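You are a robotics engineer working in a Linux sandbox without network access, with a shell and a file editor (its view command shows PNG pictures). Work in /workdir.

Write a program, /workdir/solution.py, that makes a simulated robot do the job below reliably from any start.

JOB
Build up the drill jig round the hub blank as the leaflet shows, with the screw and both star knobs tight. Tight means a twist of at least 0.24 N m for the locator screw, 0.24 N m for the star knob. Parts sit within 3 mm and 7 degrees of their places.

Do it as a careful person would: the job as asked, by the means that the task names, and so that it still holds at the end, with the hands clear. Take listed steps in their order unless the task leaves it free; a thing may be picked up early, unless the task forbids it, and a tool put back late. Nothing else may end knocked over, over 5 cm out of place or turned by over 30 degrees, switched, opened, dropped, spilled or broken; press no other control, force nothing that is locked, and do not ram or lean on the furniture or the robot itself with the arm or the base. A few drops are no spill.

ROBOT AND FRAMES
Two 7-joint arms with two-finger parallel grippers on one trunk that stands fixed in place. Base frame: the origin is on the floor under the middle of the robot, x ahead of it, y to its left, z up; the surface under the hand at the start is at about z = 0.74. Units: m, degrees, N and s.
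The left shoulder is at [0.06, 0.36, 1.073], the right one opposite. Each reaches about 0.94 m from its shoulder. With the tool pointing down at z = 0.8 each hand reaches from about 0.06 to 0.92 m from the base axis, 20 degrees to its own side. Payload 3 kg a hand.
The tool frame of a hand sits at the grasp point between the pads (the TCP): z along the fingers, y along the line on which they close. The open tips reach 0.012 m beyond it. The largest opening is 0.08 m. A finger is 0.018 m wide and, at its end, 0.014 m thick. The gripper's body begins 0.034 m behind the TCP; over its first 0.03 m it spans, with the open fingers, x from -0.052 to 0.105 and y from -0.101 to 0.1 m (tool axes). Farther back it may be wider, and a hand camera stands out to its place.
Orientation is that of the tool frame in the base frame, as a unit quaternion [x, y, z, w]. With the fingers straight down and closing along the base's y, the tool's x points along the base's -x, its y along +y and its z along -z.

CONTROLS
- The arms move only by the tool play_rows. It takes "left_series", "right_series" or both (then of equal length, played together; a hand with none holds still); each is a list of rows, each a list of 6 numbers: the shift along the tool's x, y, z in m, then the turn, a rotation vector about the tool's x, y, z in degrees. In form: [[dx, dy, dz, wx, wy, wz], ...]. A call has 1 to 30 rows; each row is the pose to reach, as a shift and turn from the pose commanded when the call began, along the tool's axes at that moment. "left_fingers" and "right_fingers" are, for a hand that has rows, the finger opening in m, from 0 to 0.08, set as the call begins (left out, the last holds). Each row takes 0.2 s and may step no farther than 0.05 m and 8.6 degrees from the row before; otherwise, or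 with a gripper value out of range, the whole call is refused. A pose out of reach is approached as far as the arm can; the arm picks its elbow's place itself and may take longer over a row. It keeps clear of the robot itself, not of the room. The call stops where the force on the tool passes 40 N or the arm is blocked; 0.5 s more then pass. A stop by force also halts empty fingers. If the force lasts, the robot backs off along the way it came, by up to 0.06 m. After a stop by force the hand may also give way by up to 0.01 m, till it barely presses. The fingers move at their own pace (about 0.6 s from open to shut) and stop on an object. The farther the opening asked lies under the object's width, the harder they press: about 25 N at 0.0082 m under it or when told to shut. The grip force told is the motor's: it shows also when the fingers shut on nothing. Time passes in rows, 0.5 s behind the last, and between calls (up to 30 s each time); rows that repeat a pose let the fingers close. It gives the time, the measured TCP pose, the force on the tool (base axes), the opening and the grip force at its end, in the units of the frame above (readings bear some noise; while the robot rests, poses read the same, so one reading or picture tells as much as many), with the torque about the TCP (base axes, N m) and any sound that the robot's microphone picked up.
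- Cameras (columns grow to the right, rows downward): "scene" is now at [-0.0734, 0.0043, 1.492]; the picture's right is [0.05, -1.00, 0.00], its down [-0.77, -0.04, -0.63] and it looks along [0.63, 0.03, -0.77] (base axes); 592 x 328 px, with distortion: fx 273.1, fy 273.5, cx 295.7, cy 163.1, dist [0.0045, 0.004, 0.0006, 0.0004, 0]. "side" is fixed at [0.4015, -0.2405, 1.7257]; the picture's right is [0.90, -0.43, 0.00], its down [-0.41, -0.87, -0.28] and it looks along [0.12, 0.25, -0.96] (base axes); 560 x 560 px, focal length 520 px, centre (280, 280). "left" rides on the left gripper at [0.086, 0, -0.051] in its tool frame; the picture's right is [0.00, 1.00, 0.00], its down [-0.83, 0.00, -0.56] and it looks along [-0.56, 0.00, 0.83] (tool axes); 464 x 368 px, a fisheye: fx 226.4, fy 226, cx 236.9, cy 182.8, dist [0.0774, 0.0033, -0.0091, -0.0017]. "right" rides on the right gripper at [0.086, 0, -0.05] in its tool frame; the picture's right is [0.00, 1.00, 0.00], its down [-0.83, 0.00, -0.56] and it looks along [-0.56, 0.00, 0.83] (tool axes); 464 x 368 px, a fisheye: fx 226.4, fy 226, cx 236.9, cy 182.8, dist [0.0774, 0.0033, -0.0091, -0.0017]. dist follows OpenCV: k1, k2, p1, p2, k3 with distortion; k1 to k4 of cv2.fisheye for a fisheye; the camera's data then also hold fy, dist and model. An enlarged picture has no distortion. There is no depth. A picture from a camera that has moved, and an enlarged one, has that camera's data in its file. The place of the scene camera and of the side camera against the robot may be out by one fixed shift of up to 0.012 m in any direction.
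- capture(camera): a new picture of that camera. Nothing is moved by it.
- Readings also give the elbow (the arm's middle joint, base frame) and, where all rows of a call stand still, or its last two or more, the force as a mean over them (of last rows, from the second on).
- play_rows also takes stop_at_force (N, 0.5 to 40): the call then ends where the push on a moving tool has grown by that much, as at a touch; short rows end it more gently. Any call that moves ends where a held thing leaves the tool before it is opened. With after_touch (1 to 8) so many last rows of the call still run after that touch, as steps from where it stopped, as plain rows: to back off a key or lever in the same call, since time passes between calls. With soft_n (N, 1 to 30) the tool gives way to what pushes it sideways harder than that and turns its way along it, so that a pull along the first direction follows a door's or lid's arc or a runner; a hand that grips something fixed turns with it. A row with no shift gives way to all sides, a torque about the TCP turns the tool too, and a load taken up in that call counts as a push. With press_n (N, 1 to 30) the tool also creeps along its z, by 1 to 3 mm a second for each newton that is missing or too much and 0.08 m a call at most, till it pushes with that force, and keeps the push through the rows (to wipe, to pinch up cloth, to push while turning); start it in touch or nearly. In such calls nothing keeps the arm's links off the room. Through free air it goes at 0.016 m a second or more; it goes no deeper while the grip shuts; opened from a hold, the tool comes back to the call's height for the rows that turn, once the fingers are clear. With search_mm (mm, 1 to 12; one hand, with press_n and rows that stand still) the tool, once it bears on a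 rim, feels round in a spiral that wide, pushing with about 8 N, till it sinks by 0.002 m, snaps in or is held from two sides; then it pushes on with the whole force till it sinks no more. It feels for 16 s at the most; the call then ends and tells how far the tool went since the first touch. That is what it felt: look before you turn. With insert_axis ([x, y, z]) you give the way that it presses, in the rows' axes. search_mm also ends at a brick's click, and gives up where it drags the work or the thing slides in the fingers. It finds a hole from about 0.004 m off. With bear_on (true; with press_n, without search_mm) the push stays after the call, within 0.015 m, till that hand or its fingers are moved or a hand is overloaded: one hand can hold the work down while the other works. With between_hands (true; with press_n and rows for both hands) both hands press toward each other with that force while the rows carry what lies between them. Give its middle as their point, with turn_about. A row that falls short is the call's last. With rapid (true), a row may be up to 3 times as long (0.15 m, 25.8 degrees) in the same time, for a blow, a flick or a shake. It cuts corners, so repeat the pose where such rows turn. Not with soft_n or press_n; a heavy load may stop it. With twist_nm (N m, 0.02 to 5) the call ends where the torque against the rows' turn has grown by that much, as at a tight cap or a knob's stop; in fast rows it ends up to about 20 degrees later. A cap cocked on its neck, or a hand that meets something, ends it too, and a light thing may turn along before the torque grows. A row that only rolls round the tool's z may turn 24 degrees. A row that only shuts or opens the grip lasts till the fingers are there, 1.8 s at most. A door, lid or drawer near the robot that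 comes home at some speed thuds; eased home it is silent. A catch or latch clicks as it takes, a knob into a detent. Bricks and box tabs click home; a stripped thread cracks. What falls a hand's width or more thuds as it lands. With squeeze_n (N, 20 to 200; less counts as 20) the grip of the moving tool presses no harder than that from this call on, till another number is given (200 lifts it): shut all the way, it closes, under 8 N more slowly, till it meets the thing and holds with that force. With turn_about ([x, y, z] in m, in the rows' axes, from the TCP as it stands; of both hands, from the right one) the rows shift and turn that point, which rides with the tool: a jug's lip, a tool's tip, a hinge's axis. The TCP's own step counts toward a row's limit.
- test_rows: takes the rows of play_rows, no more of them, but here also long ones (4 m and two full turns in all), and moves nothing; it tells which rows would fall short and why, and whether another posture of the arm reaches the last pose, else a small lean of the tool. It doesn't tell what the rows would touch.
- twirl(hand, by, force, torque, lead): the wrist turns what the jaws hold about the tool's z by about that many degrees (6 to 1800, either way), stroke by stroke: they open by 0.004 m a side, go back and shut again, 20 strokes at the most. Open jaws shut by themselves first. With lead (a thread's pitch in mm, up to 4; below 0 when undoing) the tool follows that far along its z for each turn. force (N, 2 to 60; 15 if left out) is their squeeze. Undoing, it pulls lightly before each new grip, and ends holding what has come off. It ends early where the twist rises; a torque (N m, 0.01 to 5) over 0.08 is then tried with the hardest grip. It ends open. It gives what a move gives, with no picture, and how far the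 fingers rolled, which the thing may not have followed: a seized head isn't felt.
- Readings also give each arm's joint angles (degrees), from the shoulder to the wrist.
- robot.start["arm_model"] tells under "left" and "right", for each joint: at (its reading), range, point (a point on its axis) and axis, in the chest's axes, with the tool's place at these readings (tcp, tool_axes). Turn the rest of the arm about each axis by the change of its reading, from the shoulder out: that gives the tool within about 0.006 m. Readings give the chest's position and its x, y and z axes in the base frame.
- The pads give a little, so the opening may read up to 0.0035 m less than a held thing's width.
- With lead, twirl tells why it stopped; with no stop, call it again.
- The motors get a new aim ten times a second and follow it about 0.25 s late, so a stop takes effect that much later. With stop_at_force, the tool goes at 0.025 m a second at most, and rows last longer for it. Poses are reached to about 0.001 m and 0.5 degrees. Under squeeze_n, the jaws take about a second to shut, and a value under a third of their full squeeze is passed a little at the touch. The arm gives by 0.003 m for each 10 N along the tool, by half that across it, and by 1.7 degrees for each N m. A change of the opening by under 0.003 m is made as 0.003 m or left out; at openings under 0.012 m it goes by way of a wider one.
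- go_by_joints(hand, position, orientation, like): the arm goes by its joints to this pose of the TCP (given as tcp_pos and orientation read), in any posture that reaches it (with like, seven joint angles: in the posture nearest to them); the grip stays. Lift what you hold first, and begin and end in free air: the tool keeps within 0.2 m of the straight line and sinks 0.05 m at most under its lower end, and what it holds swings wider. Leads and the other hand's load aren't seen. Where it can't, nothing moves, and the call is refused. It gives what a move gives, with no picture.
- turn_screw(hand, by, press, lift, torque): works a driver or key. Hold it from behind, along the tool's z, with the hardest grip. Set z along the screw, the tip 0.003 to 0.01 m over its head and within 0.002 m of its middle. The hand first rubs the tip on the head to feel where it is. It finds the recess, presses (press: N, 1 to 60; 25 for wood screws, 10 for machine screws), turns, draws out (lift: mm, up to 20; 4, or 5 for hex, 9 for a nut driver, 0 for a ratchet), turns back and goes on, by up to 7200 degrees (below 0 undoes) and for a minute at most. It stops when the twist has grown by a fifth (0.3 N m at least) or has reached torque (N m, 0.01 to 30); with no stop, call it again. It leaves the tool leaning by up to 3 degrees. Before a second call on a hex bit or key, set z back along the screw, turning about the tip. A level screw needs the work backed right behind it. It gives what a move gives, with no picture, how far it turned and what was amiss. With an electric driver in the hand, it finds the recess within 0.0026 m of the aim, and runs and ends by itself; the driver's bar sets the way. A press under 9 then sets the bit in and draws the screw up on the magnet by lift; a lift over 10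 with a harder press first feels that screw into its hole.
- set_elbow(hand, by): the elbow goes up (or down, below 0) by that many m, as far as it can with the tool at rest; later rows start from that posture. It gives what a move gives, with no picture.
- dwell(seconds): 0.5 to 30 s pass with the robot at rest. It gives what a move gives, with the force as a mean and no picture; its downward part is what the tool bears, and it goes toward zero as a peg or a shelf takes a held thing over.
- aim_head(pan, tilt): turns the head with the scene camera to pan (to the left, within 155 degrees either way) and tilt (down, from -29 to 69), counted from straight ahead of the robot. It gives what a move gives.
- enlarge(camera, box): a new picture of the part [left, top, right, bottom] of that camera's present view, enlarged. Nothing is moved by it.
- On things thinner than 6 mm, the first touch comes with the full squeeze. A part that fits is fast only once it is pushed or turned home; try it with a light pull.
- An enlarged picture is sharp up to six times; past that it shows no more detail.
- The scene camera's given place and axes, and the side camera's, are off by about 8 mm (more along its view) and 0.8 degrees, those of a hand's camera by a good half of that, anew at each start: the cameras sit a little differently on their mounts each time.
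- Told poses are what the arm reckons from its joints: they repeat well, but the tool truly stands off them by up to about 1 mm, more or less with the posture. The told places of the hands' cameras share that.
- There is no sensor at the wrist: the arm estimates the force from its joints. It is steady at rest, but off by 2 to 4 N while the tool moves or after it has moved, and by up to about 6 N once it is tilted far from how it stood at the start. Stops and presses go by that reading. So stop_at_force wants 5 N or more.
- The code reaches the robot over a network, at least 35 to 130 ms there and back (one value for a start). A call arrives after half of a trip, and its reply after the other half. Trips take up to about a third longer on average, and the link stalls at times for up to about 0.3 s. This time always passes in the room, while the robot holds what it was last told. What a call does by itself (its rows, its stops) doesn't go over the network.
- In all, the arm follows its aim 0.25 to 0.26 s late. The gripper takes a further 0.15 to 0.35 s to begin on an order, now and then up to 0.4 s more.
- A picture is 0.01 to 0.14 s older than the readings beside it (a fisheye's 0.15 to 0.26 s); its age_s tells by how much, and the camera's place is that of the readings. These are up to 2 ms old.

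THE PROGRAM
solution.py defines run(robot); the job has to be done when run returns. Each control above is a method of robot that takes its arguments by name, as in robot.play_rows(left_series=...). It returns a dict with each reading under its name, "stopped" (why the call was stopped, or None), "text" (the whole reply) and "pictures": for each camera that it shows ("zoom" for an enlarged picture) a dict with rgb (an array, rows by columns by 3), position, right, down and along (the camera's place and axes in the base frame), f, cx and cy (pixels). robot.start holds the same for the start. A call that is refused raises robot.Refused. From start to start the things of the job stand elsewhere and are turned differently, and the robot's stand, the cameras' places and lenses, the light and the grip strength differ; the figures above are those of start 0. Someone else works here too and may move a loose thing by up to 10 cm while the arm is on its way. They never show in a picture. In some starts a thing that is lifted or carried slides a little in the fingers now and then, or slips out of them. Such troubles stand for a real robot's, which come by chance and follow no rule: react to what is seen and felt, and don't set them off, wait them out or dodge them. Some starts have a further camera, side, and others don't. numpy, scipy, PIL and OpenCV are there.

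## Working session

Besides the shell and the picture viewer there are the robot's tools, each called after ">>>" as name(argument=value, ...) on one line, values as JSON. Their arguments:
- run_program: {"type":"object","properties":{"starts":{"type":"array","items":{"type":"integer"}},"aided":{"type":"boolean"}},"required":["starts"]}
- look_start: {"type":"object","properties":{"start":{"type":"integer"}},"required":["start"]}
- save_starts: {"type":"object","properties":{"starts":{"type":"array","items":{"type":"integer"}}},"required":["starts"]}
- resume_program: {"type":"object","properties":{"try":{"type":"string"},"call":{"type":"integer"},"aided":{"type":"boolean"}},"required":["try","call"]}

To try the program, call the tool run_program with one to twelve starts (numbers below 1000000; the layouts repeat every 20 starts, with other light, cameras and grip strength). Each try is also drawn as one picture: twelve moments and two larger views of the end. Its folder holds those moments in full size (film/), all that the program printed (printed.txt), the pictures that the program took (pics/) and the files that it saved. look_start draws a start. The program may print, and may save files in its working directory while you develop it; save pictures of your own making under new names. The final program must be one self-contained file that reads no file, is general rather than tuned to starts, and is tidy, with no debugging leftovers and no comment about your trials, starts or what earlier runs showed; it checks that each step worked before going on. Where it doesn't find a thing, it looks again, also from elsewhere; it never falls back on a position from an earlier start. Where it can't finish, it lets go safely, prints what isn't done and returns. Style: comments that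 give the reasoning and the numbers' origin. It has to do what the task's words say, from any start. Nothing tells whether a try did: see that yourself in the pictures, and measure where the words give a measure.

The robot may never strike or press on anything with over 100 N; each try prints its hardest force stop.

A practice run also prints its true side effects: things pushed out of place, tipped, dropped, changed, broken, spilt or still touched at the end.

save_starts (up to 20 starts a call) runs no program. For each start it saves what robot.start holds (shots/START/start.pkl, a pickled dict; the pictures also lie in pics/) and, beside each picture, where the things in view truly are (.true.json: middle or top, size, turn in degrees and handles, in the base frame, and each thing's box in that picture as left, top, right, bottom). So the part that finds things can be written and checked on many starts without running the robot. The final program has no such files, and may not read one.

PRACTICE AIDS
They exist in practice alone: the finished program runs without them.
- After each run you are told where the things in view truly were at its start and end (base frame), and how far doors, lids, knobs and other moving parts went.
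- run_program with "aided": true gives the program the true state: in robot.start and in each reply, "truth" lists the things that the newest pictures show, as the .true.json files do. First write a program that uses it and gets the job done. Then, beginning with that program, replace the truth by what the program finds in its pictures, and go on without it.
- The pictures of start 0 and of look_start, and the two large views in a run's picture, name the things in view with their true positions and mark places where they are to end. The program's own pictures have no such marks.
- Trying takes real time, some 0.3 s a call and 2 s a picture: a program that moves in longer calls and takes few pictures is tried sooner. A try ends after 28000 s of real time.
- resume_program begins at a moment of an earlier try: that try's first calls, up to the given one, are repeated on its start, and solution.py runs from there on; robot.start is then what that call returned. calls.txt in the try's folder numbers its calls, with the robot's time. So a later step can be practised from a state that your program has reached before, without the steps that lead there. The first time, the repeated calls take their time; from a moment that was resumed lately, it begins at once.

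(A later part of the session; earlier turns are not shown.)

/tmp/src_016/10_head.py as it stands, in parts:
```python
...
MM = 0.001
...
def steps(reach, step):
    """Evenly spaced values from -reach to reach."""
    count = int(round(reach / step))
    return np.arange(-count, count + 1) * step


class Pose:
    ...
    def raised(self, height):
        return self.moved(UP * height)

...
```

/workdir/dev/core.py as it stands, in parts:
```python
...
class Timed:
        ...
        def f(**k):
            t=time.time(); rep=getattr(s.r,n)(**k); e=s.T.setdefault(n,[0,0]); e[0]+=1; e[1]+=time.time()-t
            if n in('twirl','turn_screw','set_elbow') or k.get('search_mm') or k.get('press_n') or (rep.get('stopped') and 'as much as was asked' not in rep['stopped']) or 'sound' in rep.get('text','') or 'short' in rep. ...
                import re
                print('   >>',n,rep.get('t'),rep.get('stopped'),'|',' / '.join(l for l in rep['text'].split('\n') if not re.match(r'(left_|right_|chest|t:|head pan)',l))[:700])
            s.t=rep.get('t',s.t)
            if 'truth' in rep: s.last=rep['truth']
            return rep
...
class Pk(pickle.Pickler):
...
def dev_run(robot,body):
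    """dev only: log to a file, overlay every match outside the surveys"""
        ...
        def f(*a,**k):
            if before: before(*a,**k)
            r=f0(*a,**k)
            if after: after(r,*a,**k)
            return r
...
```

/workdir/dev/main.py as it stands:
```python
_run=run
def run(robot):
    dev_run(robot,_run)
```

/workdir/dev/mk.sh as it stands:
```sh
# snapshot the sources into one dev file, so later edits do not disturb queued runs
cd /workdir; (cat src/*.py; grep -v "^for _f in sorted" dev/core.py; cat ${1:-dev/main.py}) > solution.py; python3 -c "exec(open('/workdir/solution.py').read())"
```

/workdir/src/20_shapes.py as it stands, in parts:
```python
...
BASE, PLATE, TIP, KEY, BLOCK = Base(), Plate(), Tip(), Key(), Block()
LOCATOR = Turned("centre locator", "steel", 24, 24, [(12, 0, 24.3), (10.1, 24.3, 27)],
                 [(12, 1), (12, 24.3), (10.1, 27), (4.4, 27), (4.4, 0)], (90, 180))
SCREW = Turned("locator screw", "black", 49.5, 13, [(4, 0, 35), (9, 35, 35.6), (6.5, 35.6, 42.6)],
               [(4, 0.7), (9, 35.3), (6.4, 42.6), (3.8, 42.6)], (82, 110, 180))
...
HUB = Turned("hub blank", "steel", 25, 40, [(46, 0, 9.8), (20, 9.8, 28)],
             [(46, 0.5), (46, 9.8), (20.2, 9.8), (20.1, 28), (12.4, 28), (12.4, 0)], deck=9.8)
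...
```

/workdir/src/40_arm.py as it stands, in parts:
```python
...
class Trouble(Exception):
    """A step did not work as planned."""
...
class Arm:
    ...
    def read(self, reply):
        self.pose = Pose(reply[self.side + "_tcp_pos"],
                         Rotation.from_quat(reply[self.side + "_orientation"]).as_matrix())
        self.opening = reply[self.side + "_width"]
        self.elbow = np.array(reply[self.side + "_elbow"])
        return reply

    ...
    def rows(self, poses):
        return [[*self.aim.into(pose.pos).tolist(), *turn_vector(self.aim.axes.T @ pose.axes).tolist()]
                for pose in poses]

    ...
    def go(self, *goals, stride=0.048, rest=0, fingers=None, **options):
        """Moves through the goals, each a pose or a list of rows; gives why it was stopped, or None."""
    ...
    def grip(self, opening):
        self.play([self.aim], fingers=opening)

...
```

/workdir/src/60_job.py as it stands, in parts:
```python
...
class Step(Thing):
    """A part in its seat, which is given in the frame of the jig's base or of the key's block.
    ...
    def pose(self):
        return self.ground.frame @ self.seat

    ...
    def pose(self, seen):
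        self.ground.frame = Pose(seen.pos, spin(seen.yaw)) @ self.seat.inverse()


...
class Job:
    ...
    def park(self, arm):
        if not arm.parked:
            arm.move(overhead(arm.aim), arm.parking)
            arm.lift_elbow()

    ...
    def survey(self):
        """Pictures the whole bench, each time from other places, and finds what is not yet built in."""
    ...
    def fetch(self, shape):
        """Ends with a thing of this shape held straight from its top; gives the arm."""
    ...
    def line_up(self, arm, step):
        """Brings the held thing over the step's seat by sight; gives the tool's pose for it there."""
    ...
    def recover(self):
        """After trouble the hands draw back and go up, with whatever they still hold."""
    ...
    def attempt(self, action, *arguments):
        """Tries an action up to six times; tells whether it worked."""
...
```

```bash
cd /workdir && for f in runs/01[0269]_*/log.txt; do echo $f $(grep -E "^== fit rest|pick (left|right) rest|   down|Setback" $f | awk '/== fit rest/{n++; on=1} on&&/pick/{printf "%d:%s ", n,$2} on&&/down/{printf "%s%s%s%s ",$2,$3,$4,$5; if(n>=3) on=0} on&&/Setback/{printf "SB "}' | cut -c1-250); done
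```

```text
runs/010_start200/log.txt
runs/010_start201/log.txt
runs/010_start205/log.txt
runs/010_start216/log.txt
runs/012_start301/log.txt
runs/012_start303/log.txt
runs/012_start312/log.txt
runs/012_start316/log.txt
runs/016_start404/log.txt 1:right [0.6607-0.13830.5564] 2:right [0.2711-0.27240.4934] 3:right [0.1839-0.20610.9122]
runs/016_start406/log.txt
runs/016_start412/log.txt
runs/016_start416/log.txt
runs/019_start216/log.txt 1:left [0.5934-0.0190.6821] 2:left [0.0194-0.30420.7062] 3:right [0.7740.10060.6857][-1.2
runs/019_start316/log.txt 1:left [0.6374-0.51160.2303] 2:right [0.13740.21190.6081][-2. 3:left [0.34980.17610.5484][-2.5
runs/019_start404/log.txt 1:right [0.0512-0.13780.9153] 2:right [0.1369-0.29460.1864] 3:right SB 3:right [0.5370.2160.9351][
runs/019_start406/log.txt 1:right [0.53460.17780.4212][-1. 2:right [0.5377-0.20560.8159] 3:right [0.52830.22181.1308][-2.6
```

```bash
cd /workdir && grep -h -B6 -A3 "Setback" runs/019_start404/log.txt runs/019_start316/log.txt runs/019_start216/log.txt | cut -c1-260; cat runs/019_start316/printed.txt | tail -30 | cut -c1-300
```

```text
   [107] look_closely fit 0.27 [([0.6764, -0.2345, 0.7476], np.float64(-89.1))]
   [108] look_closely fit 0.36 [([0.6683, -0.2347, 0.7572], np.float64(0.0))]
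   [109] close_in fit 0.47 [([0.663, -0.2353, 0.7387], np.float64(-0.0))]
   [110] close_in fit 0.70 [([0.6606, -0.2354, 0.7411], np.float64(-0.0))]
   seized [-0.4583  0.     23.0621] 179.9 0.0167
   >> play_rows 579.2 stopped in row 3 (right hand): the held thing left the tool; the commanded pose is now the measured one | right joints allow a turn about the tool's z of: [140.0, -250.0] / stopped in row 3 (right hand): the held thing left the tool; the 
Setback: the right arm was stopped: stopped in row 3 (right hand): the held thing left the tool; the commanded pose is now the measured one.
   >> set_elbow 595.8 None | right hand out of reach, approached as far as the arm can: row 1
   identified 12 of 12 [('bush plat', 0.318, 0.063, 0.758, 0), ('hub blank', 0.611, 0.095, 0.754, 0), ('hex key', 0.307, -0.227, 0.797, 0), ('star knob', 0.395, -0.174, 0.751, 0), ('small dri', 0.471, 0.035, 0.751, 0), ('large dri', 0.632, -0.344, 0.75, 0), ('
   pick right rest button at [ 0.6596 -0.2362  0.7493] tilt 0 hand [ 0. -0.  0. -0.] cost 4.1
--
   [66] see_held fit 0.81 [([0.5843, 0.1097, 0.816], np.float64(109.8))]
   [67] see_held fit 0.81 [([0.5843, 0.1097, 0.816], np.float64(109.8))]
   [68] see_held fit 0.77 [([0.5844, 0.1107, 0.8161], np.float64(109.8))]
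   held [  3.4495   0.4438 100.0481] 178.2 0.0158
   [69] see_host fit 0.72 [([0.5848, 0.1101, 0.7563], np.float64(-0.2))]
   >> turn_screw 392.8 the bit has found no recess | turned: 0.0 / stopped: the bit has found no recess
Setback: the key has not tightened the screw: the bit has found no recess.
   [70] see_held fit 0.81 [([0.5859, 0.1081, 0.8345], np.float64(109.7))]
   [71] see_held fit 0.56 [([0.5855, 0.1087, 0.8356], np.float64(108.8))]
   [72] see_held fit 0.51 [([0.5867, 0.1045, 0.8289], np.float64(109.6))]
--
   [155] look_closely fit 0.56 [([0.5875, -0.2241, 0.7401], np.float64(-0.0))]
   [156] look_closely fit 0.18 [([0.5813, -0.2441, 0.7511], np.float64(161.2))]
   [157] close_in fit 0.46 [([0.5878, -0.2238, 0.7402], np.float64(-0.0))]
   [158] close_in fit 0.51 [([0.5874, -0.2245, 0.7409], np.float64(-0.0))]
   seized [ 0.0933  0.     39.2693] 179.9 0.0213
   >> play_rows 596.4 stopped in row 7 (right hand): the held thing left the tool; the commanded pose is now the measured one | right joints allow a turn about the tool's z of: [200.0, -200.0] / stopped in row 7 (right hand): the held thing left the tool; the 
Setback: the right arm was stopped: stopped in row 7 (right hand): the held thing left the tool; the commanded pose is now the measured one.
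   identified 10 of 10 [('bush plat', 0.39, 0.285, 0.757, 0), ('hex key', 0.384, -0.09, 0.796, 0), ('small dri', 0.485, 0.023, 0.751, 0), ('small dri', 0.488, 0.136, 0.751, 0), ('spacer sl', 0.538, -0.169, 0.762, 0), ('large dri', 0.421, -0.003, 0.752, 0), ('s
   pick left spacer sleeve at [ 0.5385 -0.1689  0.762 ] tilt 0 hand [  0.  -0.   0. -70.] cost 0.6
   [159] look_closely fit 0.55 [([0.5386, -0.1674, 0.7409], np.float64(-0.0))]
   [160] look_closely fit 0.26 [([0.5375, -0.1526, 0.752], np.float64(12.5))]
   [161] close_in fit 0.45 [([0.5385, -0.1677, 0.7409], np.float64(-0.0))]
   [162] close_in fit 0.49 [([0.5387, -0.1678, 0.7403], np.float64(-0.0))]
   seized [-0.1601  0.     38.631 ] 179.9 0.0211
   >> play_rows 675.0 stopped in row 8 (left hand): the held thing left the tool; the commanded pose is now the measured one | left joints allow a turn about the tool's z of: [210.0, -180.0] / stopped in row 8 (left hand): the held thing left the tool; the com
Setback: the left arm was stopped: stopped in row 8 (left hand): the held thing left the tool; the commanded pose is now the measured one.
   >> set_elbow 696.0 None | left hand out of reach, approached as far as the arm can: row 1
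   identified 10 of 10 [('bush plat', 0.391, 0.285, 0.758, 0), ('hex key', 0.384, -0.088, 0.797, 0), ('small dri', 0.488, 0.136, 0.751, 0), ('small dri', 0.484, 0.024, 0.75, 0), ('large dri', 0.405, 0.098, 0.75, 0), ('star knob', 0.355, -0.221, 0.753, 0), ('sp
   pick left spacer sleeve at [ 0.5566 -0.1015  0.7746] tilt 0 hand [  0.  -0.   0. -90.] cost 0.0
--
   pick left star knob at [0.6836 0.1035 0.751 ] tilt 0 hand [ 0. -0.  0. -1.] cost 1.1
   [14] look_closely fit 0.53 [([0.6834, 0.1032, 0.7398], np.float64(-1.3))]
   [15] look_closely fit 0.12 [([0.6996, 0.1108, 0.7483], np.float64(-60.7))]
   [16] look_closely fit 0.18 [([0.6919, 0.1053, 0.7559], np.float64(-109.3))]
   [17] look_closely fit 0.21 [([0.6878, 0.1022, 0.7623], np.float64(-0.8))]
   [18] close_in fit 0.04 [([0.6856, 0.0999, 0.7398], np.float64(-2.7))]
Setback: the star knob is not where it was.
   identified 16 of 16 [('bush plat', 0.39, 0.286, 0.758, 0), ('hub blank', 0.7, 0.338, 0.754, 0), ('hex key', 0.385, -0.09, 0.799, 0), ('small dri', 0.488, 0.137, 0.75, 0), ('small dri', 0.485, 0.025, 0.751, 0), ('star knob', 0.351, 0.1, 0.752, 0), ('large dr
   pick left star knob at [0.6891 0.1726 0.7514] tilt 0 hand [  -1.  -20.    0. -183.] cost 8.0
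   [19] look_closely fit 0.68 [([0.6893, 0.1726, 0.7402], np.float64(-2.7))]
Setback: the key has not tightened the screw: the bit has found no recess.
Setback: the right arm was stopped: stopped in row 7 (right hand): the held thing left the tool; the commanded pose is now the measured one.
Setback: the left arm was stopped: stopped in row 8 (left hand): the held thing left the tool; the commanded pose is now the measured one.
The jig is built.
```

```bash
cd /workdir && grep -h -i -E "left the|leaves|slip|thud" runs/*/log.txt runs/*/printed.txt | cut -c1-250 | sort | uniq -c | sort -rn | head -40
```

```text
      2 trouble: the left arm was stopped: stopped in row 5 (left hand): the held thing left the tool; the commanded pose is now the measured one
      2 Setback: the star knob has slipped out of the fingers.
      2 Setback: the right arm was stopped: stopped in row 7 (right hand): the held thing left the tool; the commanded pose is now the measured one.
      2 Setback: the right arm was stopped: stopped in row 3 (right hand): the held thing left the tool; the commanded pose is now the measured one.
      2 Setback: the left arm was stopped: stopped in row 9 (left hand): the held thing left the tool; the commanded pose is now the measured one.
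      2 Setback: the left arm was stopped: stopped in row 8 (left hand): the held thing left the tool; the commanded pose is now the measured one.
      2 Setback: the left arm was stopped: stopped in row 4 (left hand): the held thing left the tool; the commanded pose is now the measured one.
      2 Setback: the left arm was stopped: stopped in row 22 (left hand): the held thing left the tool; the commanded pose is now the measured one.
      2 Setback: the left arm was stopped: stopped in row 16 (left hand): the held thing left the tool; the commanded pose is now the measured one.
      1 <run_path>.Trouble: the left arm was stopped on its way: stopped in row 5 (left hand): the held thing left the tool; the commanded pose is now the measured one
      1    >> play_rows 931.1 stopped in row 22 (left hand): the held thing left the tool; the commanded pose is now the measured one | left joints allow a turn about the tool's z of: [210.0, -110.0] / heard: thud / stopped in row 22 (left hand): the held th
      1    >> play_rows 750.3 stopped in row 9 (left hand): the held thing left the tool; the commanded pose is now the measured one | left joints allow a turn about the tool's z of: [150.0, -210.0] / heard: thud / stopped in row 9 (left hand): the held thin
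      1    >> play_rows 723.2 stopped in row 5 (left hand): the held thing left the tool; the commanded pose is now the measured one | left joints allow a turn about the tool's z of: [240.0, -100.0] / heard: thud / stopped in row 5 (left hand): the held thin
      1    >> play_rows 675.0 stopped in row 8 (left hand): the held thing left the tool; the commanded pose is now the measured one | left joints allow a turn about the tool's z of: [210.0, -180.0] / stopped in row 8 (left hand): the held thing left the too
      1    >> play_rows 596.4 stopped in row 7 (right hand): the held thing left the tool; the commanded pose is now the measured one | right joints allow a turn about the tool's z of: [200.0, -200.0] / stopped in row 7 (right hand): the held thing left the 
      1    >> play_rows 579.2 stopped in row 3 (right hand): the held thing left the tool; the commanded pose is now the measured one | right joints allow a turn about the tool's z of: [140.0, -250.0] / stopped in row 3 (right hand): the held thing left the 
      1    >> play_rows 236.6 stopped in row 4 (left hand): the held thing left the tool; the commanded pose is now the measured one | left joints allow a turn about the tool's z of: [160.0, -160.0] / stopped in row 4 (left hand): the held thing left the too
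      1    >> play_rows 133.0 stopped in row 16 (left hand): the held thing left the tool; the commanded pose is now the measured one | left joints allow a turn about the tool's z of: [250.0, -110.0] / heard: thud / stopped in row 16 (left hand): the held th
```

```bash
cd /workdir && grep -h -E ">> (twirl|turn_screw)|turned to" runs/019_*/log.txt | cut -c1-330; grep -h "seized" runs/019_*/log.txt | head -3; tail -5 runs/019_start404/calls.txt | cut -c1-200
```

```text
   >> twirl 335.1 None | fingers rolled: 1080.0 / strokes: 7
   >> twirl 371.8 the twist at the wrist rose to the torque asked for | fingers rolled: 312.0 / strokes: 4 / stopped: the twist at the wrist rose to the torque asked for
   turned to [ 0.3407 -1.3144  2.8978]
   >> turn_screw 415.5 the twist has grown | turned: 5.0 / stopped: the twist has grown
   >> twirl 795.1 None | fingers rolled: 1060.0 / strokes: 7
   >> twirl 864.2 None | fingers rolled: 890.0 / strokes: 6
   >> twirl 902.9 the twist at the wrist rose to the torque asked for | fingers rolled: 234.0 / strokes: 4 / stopped: the twist at the wrist rose to the torque asked for
   turned to [-0.2768 -0.3583 -0.5161]
   >> twirl 1006.8 None | fingers rolled: 1070.0 / strokes: 7
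   >> twirl 1075.3 None | fingers rolled: 900.0 / strokes: 6
   >> twirl 1114.0 the twist at the wrist rose to the torque asked for | fingers rolled: 209.0 / strokes: 4 / stopped: the twist at the wrist rose to the torque asked for
   turned to [-0.8249 -1.347   0.0136]
   >> twirl 265.8 None | fingers rolled: 1080.0 / strokes: 7
   >> twirl 300.5 the twist at the wrist rose to the torque asked for | fingers rolled: 312.0 / strokes: 4 / stopped: the twist at the wrist rose to the torque asked for
   turned to [-0.2462  0.122   2.7261]
   >> turn_screw 392.8 the bit has found no recess | turned: 0.0 / stopped: the bit has found no recess
   >> turn_screw 423.5 the grip bears no more twist | turned: 4.0 / stopped: the grip bears no more twist
   >> twirl 951.1 None | fingers rolled: 1050.0 / strokes: 7
   >> twirl 1013.2 None | fingers rolled: 900.0 / strokes: 6
   >> twirl 1048.8 the twist at the wrist rose to the torque asked for | fingers rolled: 234.0 / strokes: 4 / stopped: the twist at the wrist rose to the torque asked for
   turned to [-0.7697  1.7587  0.4233]
   >> twirl 1139.8 None | fingers rolled: 1070.0 / strokes: 7
   >> twirl 1202.6 None | fingers rolled: 900.0 / strokes: 6
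   >> twirl 1237.9 the twist at the wrist rose to the torque asked for | fingers rolled: 209.0 / strokes: 4 / stopped: the twist at the wrist rose to the torque asked for
   turned to [-0.4875  0.533   0.5901]
   >> twirl 238.4 None | fingers rolled: 1080.0 / strokes: 7
   >> twirl 310.3 None | fingers rolled: 660.0 / strokes: 8
   >> twirl 372.6 None | fingers rolled: 471.0 / strokes: 9
   >> twirl 422.6 the twist at the wrist rose to the torque asked for | fingers rolled: 166.0 / strokes: 6 / stopped: the twist at the wrist rose to the torque asked for
   turned to [-0.7159 -1.6109  2.1145]
   >> turn_screw 475.5 the twist has grown | turned: 5.0 / stopped: the twist has grown
   >> twirl 924.2 None | fingers rolled: 1080.0 / strokes: 7
   >> twirl 990.2 None | fingers rolled: 900.0 / strokes: 6
   >> twirl 1027.0 the twist at the wrist rose to the torque asked for | fingers rolled: 209.0 / strokes: 4 / stopped: the twist at the wrist rose to the torque asked for
   turned to [-0.3152 -0.6393  0.4271]
   >> twirl 1153.1 None | fingers rolled: 1070.0 / strokes: 7
   >> twirl 1218.2 None | fingers rolled: 900.0 / strokes: 6
   >> twirl 1254.8 the twist at the wrist rose to the torque asked for | fingers rolled: 216.0 / strokes: 4 / stopped: the twist at the wrist rose to the torque asked for
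   turned to [-0.9825  1.5188 -0.7772]
   >> twirl 235.7 None | fingers rolled: 1060.0 / strokes: 7
   >> twirl 280.1 the twist at the wrist rose to the torque asked for | fingers rolled: 364.0 / strokes: 5 / stopped: the twist at the wrist rose to the torque asked for
   turned to [0.0589 0.3048 0.2039]
   >> turn_screw 323.8 the twist has grown | turned: 4.0 / stopped: the twist has grown
   seized [-9.3013  0.     23.7861] 160.0 0.0304
   seized [ 0.1628  0.     23.4309] 179.8 0.0235
   seized [ 0.4021  0.     49.2536] 179.9 0.0113
505 1403.9 s play_rows
506 1405.0 s play_rows
507 1406.5 s play_rows
508 1406.6 s enlarge
509 1411.6 s play_rows
```

```bash
cd /workdir && cat > dev/inject.py <<'E'
PLAN={}   # dev only: shape name -> list of shares of the carry at which the fingers open
def arm_injector(job,robot):
    c0=Job.carry
    def carry(j,arm,goal):
        todo=PLAN.get(arm.held.shape.name)
        if not todo or sys._getframe(1).f_code.co_name!='line_up': return c0(j,arm,goal)
        share=todo.pop(0); m0=arm.move
        def move(first,rows,goal,**k):
            del arm.move
            n=max(1,min(len(rows)-2,int(share*len(rows))))
            arm.move(first,rows[:n],stride=20*MM)
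            name=arm.held.shape.name
            arm.go(rows[n:n+3],fingers=arm.held.shape.opening+4*MM,rest=3)
            print('   INJECTED drop of',name,'at',arm.pose.pos,'share',share)
            arm.go(arm.aim.raised(0.06)); arm.grip(0)
            rep=robot.capture(camera=arm.side)
            print('   truth',[t for t in rep.get('truth',[]) if t['name']==name])
            raise Trouble('injected drop of the '+name)
        arm.move=move
        return c0(j,arm,goal)
    Job.carry=carry
def seed_of(robot): return int(abs(robot.start['left_tcp_pos'][0]*1e4+robot.start['right_tcp_pos'][1]*1e6))%100003
E
cat > dev/x5.py <<'E'
exec(open('/workdir/dev/inject.py').read())
def body(robot):
    job=Job(robot); arm_injector(job,robot); rng=np.random.default_rng(seed_of(robot))
    job.steps=[s for s in job.steps if s.shape not in (SCREW,)]
    job.attempt(job.find_jig); job.attempt(job.survey)
    PLAN.update({'hex key':[rng.uniform(0.2,0.6)],'hub blank':[rng.uniform(0.4,0.9)],'bush plate':[rng.uniform(0.6,0.9)]})
    head=Step(KEY,height=45,host=job.steps[1],entry=18)
    def key_trip():
        job.line_up(job.fetch(KEY),head)
    job.attempt(job.fit,job.steps[1])
    try: key_trip()
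    except Trouble as t: print('Setback',t); job.recover()
    def once(f,*a,n=2):
        for _ in range(n):
            try: f(*a); return True
            except Trouble as t: print('Setback',t); job.recover()
    print('== key back'); once(job.return_key,n=3)
    for a in job.arms:
        if a.held: once(job.leave,a)
    job.steps=[s for s in job.steps if s.shape in (BASE,LOCATOR,HUB,PLATE)]
    print('== hub'); once(job.fit,job.steps[2])
    if job.steps[2] not in job.done: job.steps.remove(job.steps[2])
    print('== plate')
    try: job.line_up(job.fetch(PLATE),job.steps[-1])
    except Trouble as t: print('Setback',t); job.recover()
    job.survey()
    for a in job.arms: job.park(a)
def run(robot): dev_run(robot,body)
E
sh dev/mk.sh dev/x5.py
```

```text
(no output)
```

>>> run_program(starts=[501,508,513,519], aided=true)

```text
start 501: the program ran to its end; ended at 732 s after 412 calls; force stops 0; side effects: none; picture: runs/020_start501/film.png
truly, at the start (base frame, m): jig base middle [0.685, 0.01, 0.783], turned -90.0 degrees; centre locator middle [0.466, -0.069, 0.753], turned -70.0 degrees; rest button middle [0.583, 0.068, 0.749], turned -161.0 degrees; rest button middle [0.785, -0.253, 0.749], turned 95.0 degrees; rest button middle [0.582, -0.01, 0.749], turned 16.0 degrees; hub blank middle [0.736, 0.211, 0.754], turned -68.0 degrees; bush plate middle [0.498, 0.146, 0.759], turned 88.0 degrees; spacer sleeve middle [0.802, -0.069, 0.761], turned 119.0 degrees; spacer sleeve middle [0.802, 0.068, 0.761], turned -102.0 degrees; large drill bush middle [0.803, 0.006, 0.751], turned 116.0 degrees; large drill bush middle [0.477, -0.121, 0.751], turned 9.0 degrees; small drill bush middle [0.639, -0.265, 0.751], turned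 -33.0 degrees; small drill bush middle [0.866, -0.243, 0.751], turned -143.0 degrees; locator screw middle [0.527, -0.052, 0.761], turned -98.0 degrees; star knob middle [0.518, -0.01, 0.751], turned 2.0 degrees; star knob middle [0.529, -0.286, 0.751], turned -175.0 degrees
truly, at the end (base frame, m): jig base middle [0.685, 0.01, 0.783], turned -90.0 degrees; centre locator middle [0.685, 0.01, 0.77], turned -41.0 degrees; rest button middle [0.583, 0.068, 0.749], turned -161.0 degrees; rest button middle [0.785, -0.253, 0.749], turned 95.0 degrees; rest button middle [0.582, -0.01, 0.749], turned 16.0 degrees; hub blank middle [0.716, 0.088, 0.807], turned -79.0 degrees; bush plate middle [0.52, 0.166, 0.759], turned 86.0 degrees; spacer sleeve middle [0.802, -0.069, 0.761], turned 119.0 degrees; spacer sleeve middle [0.802, 0.068, 0.761], turned -102.0 degrees; large drill bush middle [0.803, 0.006, 0.751], turned 116.0 degrees; large drill bush middle [0.477, -0.121, 0.751], turned 9.0 degrees; small drill bush middle [0.639, -0.265, 0.751], turned -33.0 degrees; small drill bush middle [0.866, -0.243, 0.751], turned -143.0 degrees; locator screw middle [0.538, -0.06, 0.747], turned -60.0 degrees; star knob middle [0.518, -0.01, 0.751], turned 2.0 degrees; star knob middle [0.529, -0.286, 0.751], turned -175.0 degrees
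Setback injected drop of the hex key
Setback the hand met something on its way to the hex key
Setback the hand met something on its way to the hex key
Setback the hand met something on its way to the hex key
Setback injected drop of the hub blank
Setback no hub blank was found within reach
Setback the bush plate is not where it was

start 508: the program ran to its end; ended at 604 s after 338 calls; force stops 0; side effects: none; picture: runs/020_start508/film.png
truly, at the start (base frame, m): jig base middle [0.535, -0.04, 0.783], turned -90.0 degrees; centre locator middle [0.638, -0.05, 0.753], turned -9.0 degrees; rest button middle [0.646, -0.101, 0.749], turned 171.0 degrees; rest button middle [0.43, -0.319, 0.749], turned -87.0 degrees; rest button middle [0.385, -0.108, 0.749], turned 95.0 degrees; hub blank middle [0.556, 0.134, 0.754], turned -100.0 degrees; bush plate middle [0.335, 0.11, 0.759], turned -84.0 degrees; spacer sleeve middle [0.277, -0.093, 0.761], turned -113.0 degrees; spacer sleeve middle [0.308, -0.019, 0.761], turned 109.0 degrees; large drill bush middle [0.577, -0.313, 0.751], turned -141.0 degrees; large drill bush middle [0.628, 0.024, 0.751], turned -81.0 degrees; small drill bush middle [0.475, 0.098, 0.751], turned -124.0 degrees; small drill bush middle [0.455, -0.354, 0.751], turned -173.0 degrees; locator screw middle [0.66, 0.068, 0.761], turned -179.0 degrees; star knob middle [0.407, -0.025, 0.751], turned 163.0 degrees; star knob middle [0.335, -0.149, 0.751], turned -51.0 degrees
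truly, at the end (base frame, m): jig base middle [0.535, -0.04, 0.783], turned -90.0 degrees; centre locator middle [0.535, -0.04, 0.77], turned 47.0 degrees; rest button middle [0.646, -0.101, 0.749], turned 171.0 degrees; rest button middle [0.43, -0.319, 0.749], turned -87.0 degrees; rest button middle [0.385, -0.108, 0.749], turned 95.0 degrees; hub blank middle [0.532, -0.044, 0.79], turned -110.0 degrees; bush plate middle [0.461, -0.029, 0.786], turned 98.0 degrees; spacer sleeve middle [0.277, -0.093, 0.761], turned -113.0 degrees; spacer sleeve middle [0.308, -0.019, 0.761], turned 109.0 degrees; large drill bush middle [0.577, -0.313, 0.751], turned -141.0 degrees; large drill bush middle [0.628, 0.024, 0.751], turned -81.0 degrees; small drill bush middle [0.475, 0.098, 0.751], turned -124.0 degrees; small drill bush middle [0.455, -0.354, 0.751], turned -173.0 degrees; locator screw middle [0.66, 0.068, 0.761], turned -179.0 degrees; star knob middle [0.385, -0.022, 0.751], turned 137.0 degrees; star knob middle [0.335, -0.149, 0.751], turned -51.0 degrees
Setback injected drop of the hex key
Setback the hand met something on its way to the hex key
Setback the hand met something on its way to the hex key
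Setback the hand met something on its way to the hex key
Setback injected drop of the hub blank
Setback no hub blank was found within reach
Setback injected drop of the bush plate

start 513: the program ran to its end; ended at 604 s after 336 calls; force stops 0; side effects: none; picture: runs/020_start513/film.png
truly, at the start (base frame, m): jig base middle [0.535, 0.06, 0.783], turned -90.0 degrees; centre locator middle [0.457, 0.204, 0.753], turned 107.0 degrees; rest button middle [0.52, -0.274, 0.749], turned -155.0 degrees; rest button middle [0.518, -0.225, 0.749], turned 151.0 degrees; rest button middle [0.416, 0.125, 0.749], turned 157.0 degrees; hub blank middle [0.612, 0.226, 0.754], turned 2.0 degrees; bush plate middle [0.318, 0.256, 0.759], turned -125.0 degrees; spacer sleeve middle [0.563, -0.2, 0.761], turned 154.0 degrees; spacer sleeve middle [0.293, -0.1, 0.761], turned -94.0 degrees; large drill bush middle [0.646, 0.009, 0.751], turned -66.0 degrees; large drill bush middle [0.642, -0.046, 0.751], turned 163.0 degrees; small drill bush middle [0.37, -0.083, 0.751], turned 165.0 degrees; small drill bush middle [0.435, -0.034, 0.751], turned -70.0 degrees; locator screw middle [0.412, 0.041, 0.761], turned 97.0 degrees; star knob middle [0.314, 0.082, 0.751], turned -172.0 degrees; star knob middle [0.666, -0.174, 0.751], turned 156.0 degrees
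truly, at the end (base frame, m): jig base middle [0.535, 0.06, 0.783], turned -90.0 degrees; centre locator middle [0.535, 0.06, 0.77], turned 68.0 degrees; rest button middle [0.52, -0.274, 0.749], turned -155.0 degrees; rest button middle [0.518, -0.225, 0.749], turned 151.0 degrees; rest button middle [0.453, 0.126, 0.748], turned 175.0 degrees; hub blank middle [0.582, 0.11, 0.774], turned -7.0 degrees; bush plate middle [0.457, 0.12, 0.778], turned 127.0 degrees; spacer sleeve middle [0.563, -0.2, 0.761], turned 154.0 degrees; spacer sleeve middle [0.293, -0.1, 0.761], turned -94.0 degrees; large drill bush middle [0.646, 0.009, 0.751], turned -66.0 degrees; large drill bush middle [0.642, -0.046, 0.751], turned 163.0 degrees; small drill bush middle [0.37, -0.083, 0.751], turned 165.0 degrees; small drill bush middle [0.435, -0.034, 0.751], turned -70.0 degrees; locator screw middle [0.412, 0.041, 0.761], turned 97.0 degrees; star knob middle [0.314, 0.082, 0.751], turned -172.0 degrees; star knob middle [0.666, -0.174, 0.751], turned 156.0 degrees
Setback injected drop of the hex key
Setback the hex key is not where it was
Setback no hex key was found within reach
Setback no hex key was found within reach
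Setback injected drop of the hub blank
Setback no hub blank was found within reach
Setback injected drop of the bush plate

start 519: the program ran to its end; ended at 577 s after 327 calls; force stops 0; side effects: none; picture: runs/020_start519/film.png
truly, at the start (base frame, m): jig base middle [0.635, 0.06, 0.783], turned -90.0 degrees; centre locator middle [0.535, 0.159, 0.753], turned -120.0 degrees; rest button middle [0.466, -0.215, 0.749], turned -111.0 degrees; rest button middle [0.641, -0.202, 0.749], turned -145.0 degrees; rest button middle [0.598, -0.224, 0.749], turned 103.0 degrees; hub blank middle [0.688, 0.294, 0.754], turned 56.0 degrees; bush plate middle [0.43, 0.245, 0.759], turned 93.0 degrees; spacer sleeve middle [0.547, 0.09, 0.761], turned -179.0 degrees; spacer sleeve middle [0.467, 0.017, 0.761], turned 124.0 degrees; large drill bush middle [0.414, -0.003, 0.751], turned 74.0 degrees; large drill bush middle [0.414, 0.056, 0.751], turned 3.0 degrees; small drill bush middle [0.72, -0.216, 0.751], turned -2.0 degrees; small drill bush middle [0.53, 0.045, 0.751], turned -128.0 degrees; locator screw middle [0.534, -0.022, 0.761], turned 178.0 degrees; star knob middle [0.412, -0.061, 0.751], turned 173.0 degrees; star knob middle [0.461, 0.113, 0.751], turned 60.0 degrees
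truly, at the end (base frame, m): jig base middle [0.635, 0.06, 0.783], turned -90.0 degrees; centre locator middle [0.635, 0.06, 0.77], turned -110.0 degrees; rest button middle [0.466, -0.215, 0.749], turned -111.0 degrees; rest button middle [0.641, -0.202, 0.749], turned -145.0 degrees; rest button middle [0.598, -0.224, 0.749], turned 103.0 degrees; hub blank middle [0.635, 0.087, 0.791], turned 32.0 degrees; bush plate middle [0.537, 0.037, 0.777], turned 92.0 degrees; spacer sleeve middle [0.508, 0.1, 0.751], turned 73.0 degrees; spacer sleeve middle [0.46, 0.013, 0.761], turned 127.0 degrees; large drill bush middle [0.414, -0.003, 0.751], turned 74.0 degrees; large drill bush middle [0.414, 0.056, 0.751], turned 3.0 degrees; small drill bush middle [0.72, -0.216, 0.751], turned -2.0 degrees; small drill bush middle [0.476, 0.05, 0.749], turned -100.0 degrees; locator screw middle [0.518, -0.033, 0.747], turned 146.0 degrees; star knob middle [0.412, -0.061, 0.751], turned 173.0 degrees; star knob middle [0.461, 0.113, 0.751], turned 60.0 degrees
Setback injected drop of the hex key
Setback the hex key is not where it was
Setback the hand met something on its way to the hex key
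Setback the hand met something on its way to the hex key
Setback injected drop of the hub blank
Setback no hub blank was found within reach
Setback injected drop of the bush plate
```

```bash
cd /workdir; for s in 501 508 513 519; do echo "--- $s"; grep -v -E "^\s+\[[0-9]+\] (see_held|see_host|calibrate|inspect|find_jig)" runs/020_start$s/log.txt | sed -n '/INJECTED/,$p' | cut -c1-230 | sed 's/np.float64//g' | head -${N:-60}; done > /tmp/l.txt; sed -n 1,125p /tmp/l.txt
```

```text
--- 501
   INJECTED drop of hex key at [ 0.6351 -0.0388  0.9396] share 0.5572007330364972
   truth []
Setback injected drop of the hex key
== key back
   >> set_elbow 345.1 None | left hand out of reach, approached as far as the arm can: row 1
   identified 14 of 14 [('bush plat', 0.499, 0.146, 0.759, 0), ('hub blank', 0.737, 0.21, 0.755, 0), ('hex key', 0.656, -0.061, 0.766, 87), ('small dri', 0.638, -0.265, 0.752, 0), ('rest butt', 0.584, 0.068, 0.751, 0), ('large dri
   pick right hex key at [ 0.6557 -0.0614  0.7659] tilt 87 hand [ 28. -10.   0.  71.] cost 15.6
   [84] look_closely fit 0.02 [([0.662, -0.0112, 0.7601], (73.3))]
   [85] look_closely fit 0.35 [([0.6358, -0.1125, 0.7629], (160.4))]
Setback the hand met something on its way to the hex key
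   identified 14 of 14 [('bush plat', 0.499, 0.146, 0.759, 0), ('hub blank', 0.737, 0.21, 0.755, 0), ('hex key', 0.655, -0.061, 0.766, 87), ('rest butt', 0.583, -0.011, 0.75, 0), ('large dri', 0.476, -0.122, 0.751, 0), ('small dri
   pick right hex key at [ 0.6555 -0.0614  0.7663] tilt 87 hand [ 28. -10.   0.  71.] cost 31.1
   [86] look_closely fit 0.06 [([0.661, -0.0052, 0.7605], (71.0))]
   [87] look_closely fit 0.51 [([0.638, -0.1182, 0.7634], (162.1))]
   [88] close_in fit 0.45 [([0.6387, -0.1145, 0.7634], (162.4))]
Setback the hand met something on its way to the hex key
   >> set_elbow 480.3 None | right hand out of reach, approached as far as the arm can: row 1
   identified 14 of 14 [('bush plat', 0.499, 0.147, 0.759, 0), ('hub blank', 0.737, 0.21, 0.755, 0), ('hex key', 0.655, -0.062, 0.766, 87), ('small dri', 0.638, -0.266, 0.752, 0), ('star knob', 0.529, -0.287, 0.754, 0), ('large dr
   pick left hex key at [ 0.6554 -0.0617  0.7659] tilt 87 hand [ -28.   10.    0. -109.] cost 29.4
   [89] look_closely fit 0.02 [([0.6683, -0.0264, 0.7601], (-71.9))]
   [90] look_closely fit 0.32 [([0.6681, 0.0924, 0.763], (2.1))]
   pick left hex key at [0.6702 0.0363 0.7659] tilt 87 hand [ -0.   0.   0. -88.] cost 23.9
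   [91] look_closely fit 0.23 [([0.6779, -0.0073, 0.7601], (0.4))]
   [92] look_closely fit 0.67 [([0.6373, -0.1152, 0.763], (161.2))]
   pick left hex key at [ 0.6554 -0.0621  0.7659] tilt 87 hand [ -28.   10.    0. -109.] cost 31.6
   [93] look_closely fit 0.06 [([0.6808, -0.0271, 0.7601], (59.1))]
   [94] look_closely fit 0.32 [([0.6679, 0.0931, 0.763], (2.4))]
   pick left hex key at [0.6703 0.037  0.7659] tilt 87 hand [ -0.  -0.   0. -88.] cost 23.7
   [95] look_closely fit 0.24 [([0.6776, -0.0063, 0.7601], (0.2))]
   [96] look_closely fit 0.64 [([0.6419, -0.1172, 0.763], (164.1))]
   pick left hex key at [ 0.6572 -0.0631  0.7659] tilt 87 hand [ -29.    8.    0. -106.] cost 42.7
   [97] look_closely fit 0.06 [([0.6797, -0.0278, 0.7601], (-83.6))]
   [98] look_closely fit 0.54 [([0.6413, -0.1165, 0.7629], (163.5))]
Setback the hand met something on its way to the hex key
== hub
   >> set_elbow 566.2 None | left hand out of reach, approached as far as the arm can: row 1
   identified 3 of 3 [('bush plat', 0.499, 0.146, 0.759, 0), ('hub blank', 0.737, 0.21, 0.755, 0), ('hex key', 0.656, -0.061, 0.765, 87)]
   pick left hub blank at [0.7373 0.2103 0.7551] tilt 0 hand [  0.  -0.   0. -60.] cost 0.0
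   [99] look_closely fit 0.72 [([0.7364, 0.2103, 0.7412], (0.0))]
   [100] close_in fit 0.77 [([0.7361, 0.2105, 0.7413], (-0.0))]
   [101] close_in fit 0.81 [([0.7356, 0.2107, 0.7415], (-0.1))]
   seized [-0.4135  0.     25.4078] 179.7 0.0392
   INJECTED drop of hub blank at [0.6968 0.0581 0.8647] share 0.5043618834085783
   truth [{'name': 'hub blank', 'centre': [0.716, 0.088, 0.807], 'size': [0.092, 0.092, 0.028], 'yaw': -79.0, 'tilt': 60, 'foot_top_z': [0.758, 0.856]}]
Setback injected drop of the hub blank
   >> set_elbow 629.6 None | left hand out of reach, approached as far as the arm can: row 1
   identified 1 of 3 [('bush plat', 0.498, 0.147, 0.76, 0)]
Setback no hub blank was found within reach
== plate
   identified 1 of 2 [('bush plat', 0.499, 0.147, 0.759, 0)]
   pick left bush plate at [0.4985 0.1466 0.7593] tilt 0 hand [-0.  0.  0. -3.] cost 1.1
   [102] look_closely fit 0.09 [([0.5076, 0.1551, 0.7408], (-26.3))]
Setback the bush plate is not where it was
   identified 2 of 2 [('bush plat', 0.521, 0.166, 0.759, 0), ('hex key', 0.657, -0.061, 0.766, 87)]
real 998.5801153182983 {'play_rows': [233, 619.8978753089905], 'enlarge': [172, 229.45665764808655], 'set_elbow': [5, 6.542312860488892], 'capture': [2, 3.122318744659424]}
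--- 508
   INJECTED drop of hex key at [ 0.438  -0.1468  0.8931] share 0.2656993181550304
   truth []
Setback injected drop of the hex key
== key back
   >> set_elbow 200.1 None | right hand out of reach, approached as far as the arm can: row 1
   identified 13 of 14 [('hub blank', 0.557, 0.134, 0.755, 0), ('hex key', 0.387, -0.036, 0.747, 87), ('small dri', 0.455, -0.355, 0.752, 0), ('rest butt', 0.43, -0.319, 0.751, 0), ('rest butt', 0.385, -0.109, 0.75, 0), ('star kno
   pick left hex key at [ 0.3874 -0.036   0.747 ] tilt 87 hand [  0.   0.   0. -22.] cost 30.5
   [36] look_closely fit -0.00 [([0.4205, -0.0518, 0.7411], (-29.6))]
   [37] look_closely fit 0.63 [([0.3333, -0.0161, 0.744], (67.3))]
   [38] close_in fit 0.46 [([0.3326, -0.0147, 0.744], (67.1))]
Setback the hand met something on its way to the hex key
   identified 14 of 14 [('bush plat', 0.336, 0.11, 0.758, 0), ('hub blank', 0.557, 0.134, 0.755, 0), ('hex key', 0.386, -0.039, 0.747, 87), ('small dri', 0.475, 0.098, 0.751, 0), ('rest butt', 0.43, -0.319, 0.75, 0), ('large dri',
   pick right hex key at [ 0.3864 -0.0387  0.7471] tilt 87 hand [  0.   0.   0. 158.] cost 34.6
   [39] look_closely fit 0.26 [([0.4209, -0.0528, 0.7413], (60.5))]
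   [40] look_closely fit 0.74 [([0.3353, -0.0171, 0.7442], (67.7))]
   [41] close_in fit 0.64 [([0.3354, -0.0173, 0.7441], (67.7))]
Setback the hand met something on its way to the hex key
   >> set_elbow 336.3 None | right hand out of reach, approached as far as the arm can: row 1
   identified 14 of 14 [('bush plat', 0.336, 0.11, 0.759, 0), ('hub blank', 0.557, 0.134, 0.754, 0), ('hex key', 0.386, -0.039, 0.747, 87), ('small dri', 0.455, -0.355, 0.752, 0), ('small dri', 0.476, 0.098, 0.751, 0), ('rest butt
   pick left hex key at [ 0.3861 -0.039   0.7469] tilt 87 hand [  0.  -0.   0. -22.] cost 45.4
   [42] look_closely fit 0.02 [([0.4198, -0.0513, 0.7411], (-30.4))]
   [43] look_closely fit 0.64 [([0.3336, -0.0152, 0.7439], (66.6))]
   [44] close_in fit 0.48 [([0.3328, -0.0141, 0.7439], (66.5))]
Setback the hand met something on its way to the hex key
== hub
   >> set_elbow 403.3 None | left hand out of reach, approached as far as the arm can: row 1
   identified 2 of 3 [('hub blank', 0.557, 0.134, 0.754, 0), ('hex key', 0.386, -0.039, 0.748, 87)]
   pick left hub blank at [0.5571 0.1341 0.7543] tilt 0 hand [  0.  -0.   0. -70.] cost 0.0
   [45] look_closely fit 0.74 [([0.5571, 0.1343, 0.7404], (0.0))]
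   [46] close_in fit 0.76 [([0.5575, 0.1343, 0.7405], (0.0))]
   [47] close_in fit 0.81 [([0.5572, 0.1347, 0.7407], (-0.0))]
   seized [-0.4253  0.     25.3245] 179.9 0.0394
   INJECTED drop of hub blank at [ 0.5352 -0.0399  0.8417] share 0.8778058591730338
   truth [{'name': 'hub blank', 'centre': [0.537, -0.032, 0.792], 'size': [0.092, 0.092, 0.028], 'yaw': -121.0, 'tilt': 25, 'foot_top_z': [0.755, 0.829]}]
Setback injected drop of the hub blank
   >> set_elbow 469.4 None | left hand out of reach, approached as far as the arm can: row 1
   identified 2 of 3 [('bush plat', 0.336, 0.11, 0.759, 0), ('hex key', 0.387, -0.039, 0.746, 87)]
Setback no hub blank was found within reach
== plate
   identified 2 of 2 [('bush plat', 0.336, 0.11, 0.759, 0), ('hex key', 0.387, -0.039, 0.745, 87)]
   pick right bush plate at [0.3358 0.1098 0.7586] tilt 0 hand [ -0.   0.   0. 186.] cost 28.4
   [48] look_closely fit 0.94 [([0.3351, 0.1097, 0.74], (5.9))]
   [49] close_in fit 0.95 [([0.3344, 0.1097, 0.74], (5.9))]
   [50] close_in fit 0.84 [([0.3338, 0.1101, 0.7394], (6.1))]
   seized [-0.2322  0.     29.8303] 180.0 0.0209
   INJECTED drop of bush plate at [ 0.5126 -0.023   0.8689] share 0.7477414469241075
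   truth [{'name': 'bush plate', 'centre': [0.461, -0.029, 0.786], 'size': [0.174, 0.104, 0.037], 'yaw': 98.0, 'tilt': 37, 'foot_top_z': [0.725, 0.847]}]
Setback injected drop of the bush plate
   >> set_elbow 570.2 None | right hand out of reach, approached as far as the arm can: row 1
   >> set_elbow 580.2 None | right hand out of reach, approached as far as the arm can: row 1
   identified 1 of 2 [('hex key', 0.366, -0.062, 0.745, 87)]
   >> set_elbow 603.9 None | left hand out of reach, approached as far as the arm can: row 1
real 863.1366167068481 {'play_rows': [192, 500.2183165550232], 'enlarge': [132, 190.40278911590576], 'set_elbow': [11, 15.510311841964722], 'capture': [3, 4.726391553878784]}
--- 513
   INJECTED drop of hex key at [ 0.4247 -0.0672  0.8933] share 0.2536719496684338
   truth []
Setback injected drop of the hex key
== key back
   >> set_elbow 204.0 None | right hand out of reach, approached as far as the arm can: row 1
   identified 14 of 14 [('bush plat', 0.318, 0.255, 0.756, 0), ('hub blank', 0.612, 0.225, 0.753, 0), ('hex key', 0.587, 0.003, 0.757, 87), ('small dri', 0.434, -0.034, 0.75, 0), ('small dri', 0.369, -0.083, 0.751, 0), ('rest butt
   pick left hex key at [0.587  0.0029 0.7568] tilt 87 hand [-20.   0.   0. -91.] cost 24.9
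   [46] look_closely fit 0.36 [([0.5782, -0.0457, 0.751], (-40.4))]
   [47] look_closely fit 0.31 [([0.5931, 0.0673, 0.7539], (-0.1))]
   pick left hex key at [ 0.5782 -0.0457  0.8072] tilt 0 hand [  0.   0.   0. -40.] cost 0.7
   [48] look_closely fit 0.15 [([0.5821, -0.0405, 0.751], (13.2))]
   [49] look_closely fit 0.35 [([0.5704, 0.0609, 0.7539], (-1.2))]
Setback the hex key is not where it was
   >> set_elbow 275.7 None | left hand out of reach, approached as far as the arm can: row 1
```

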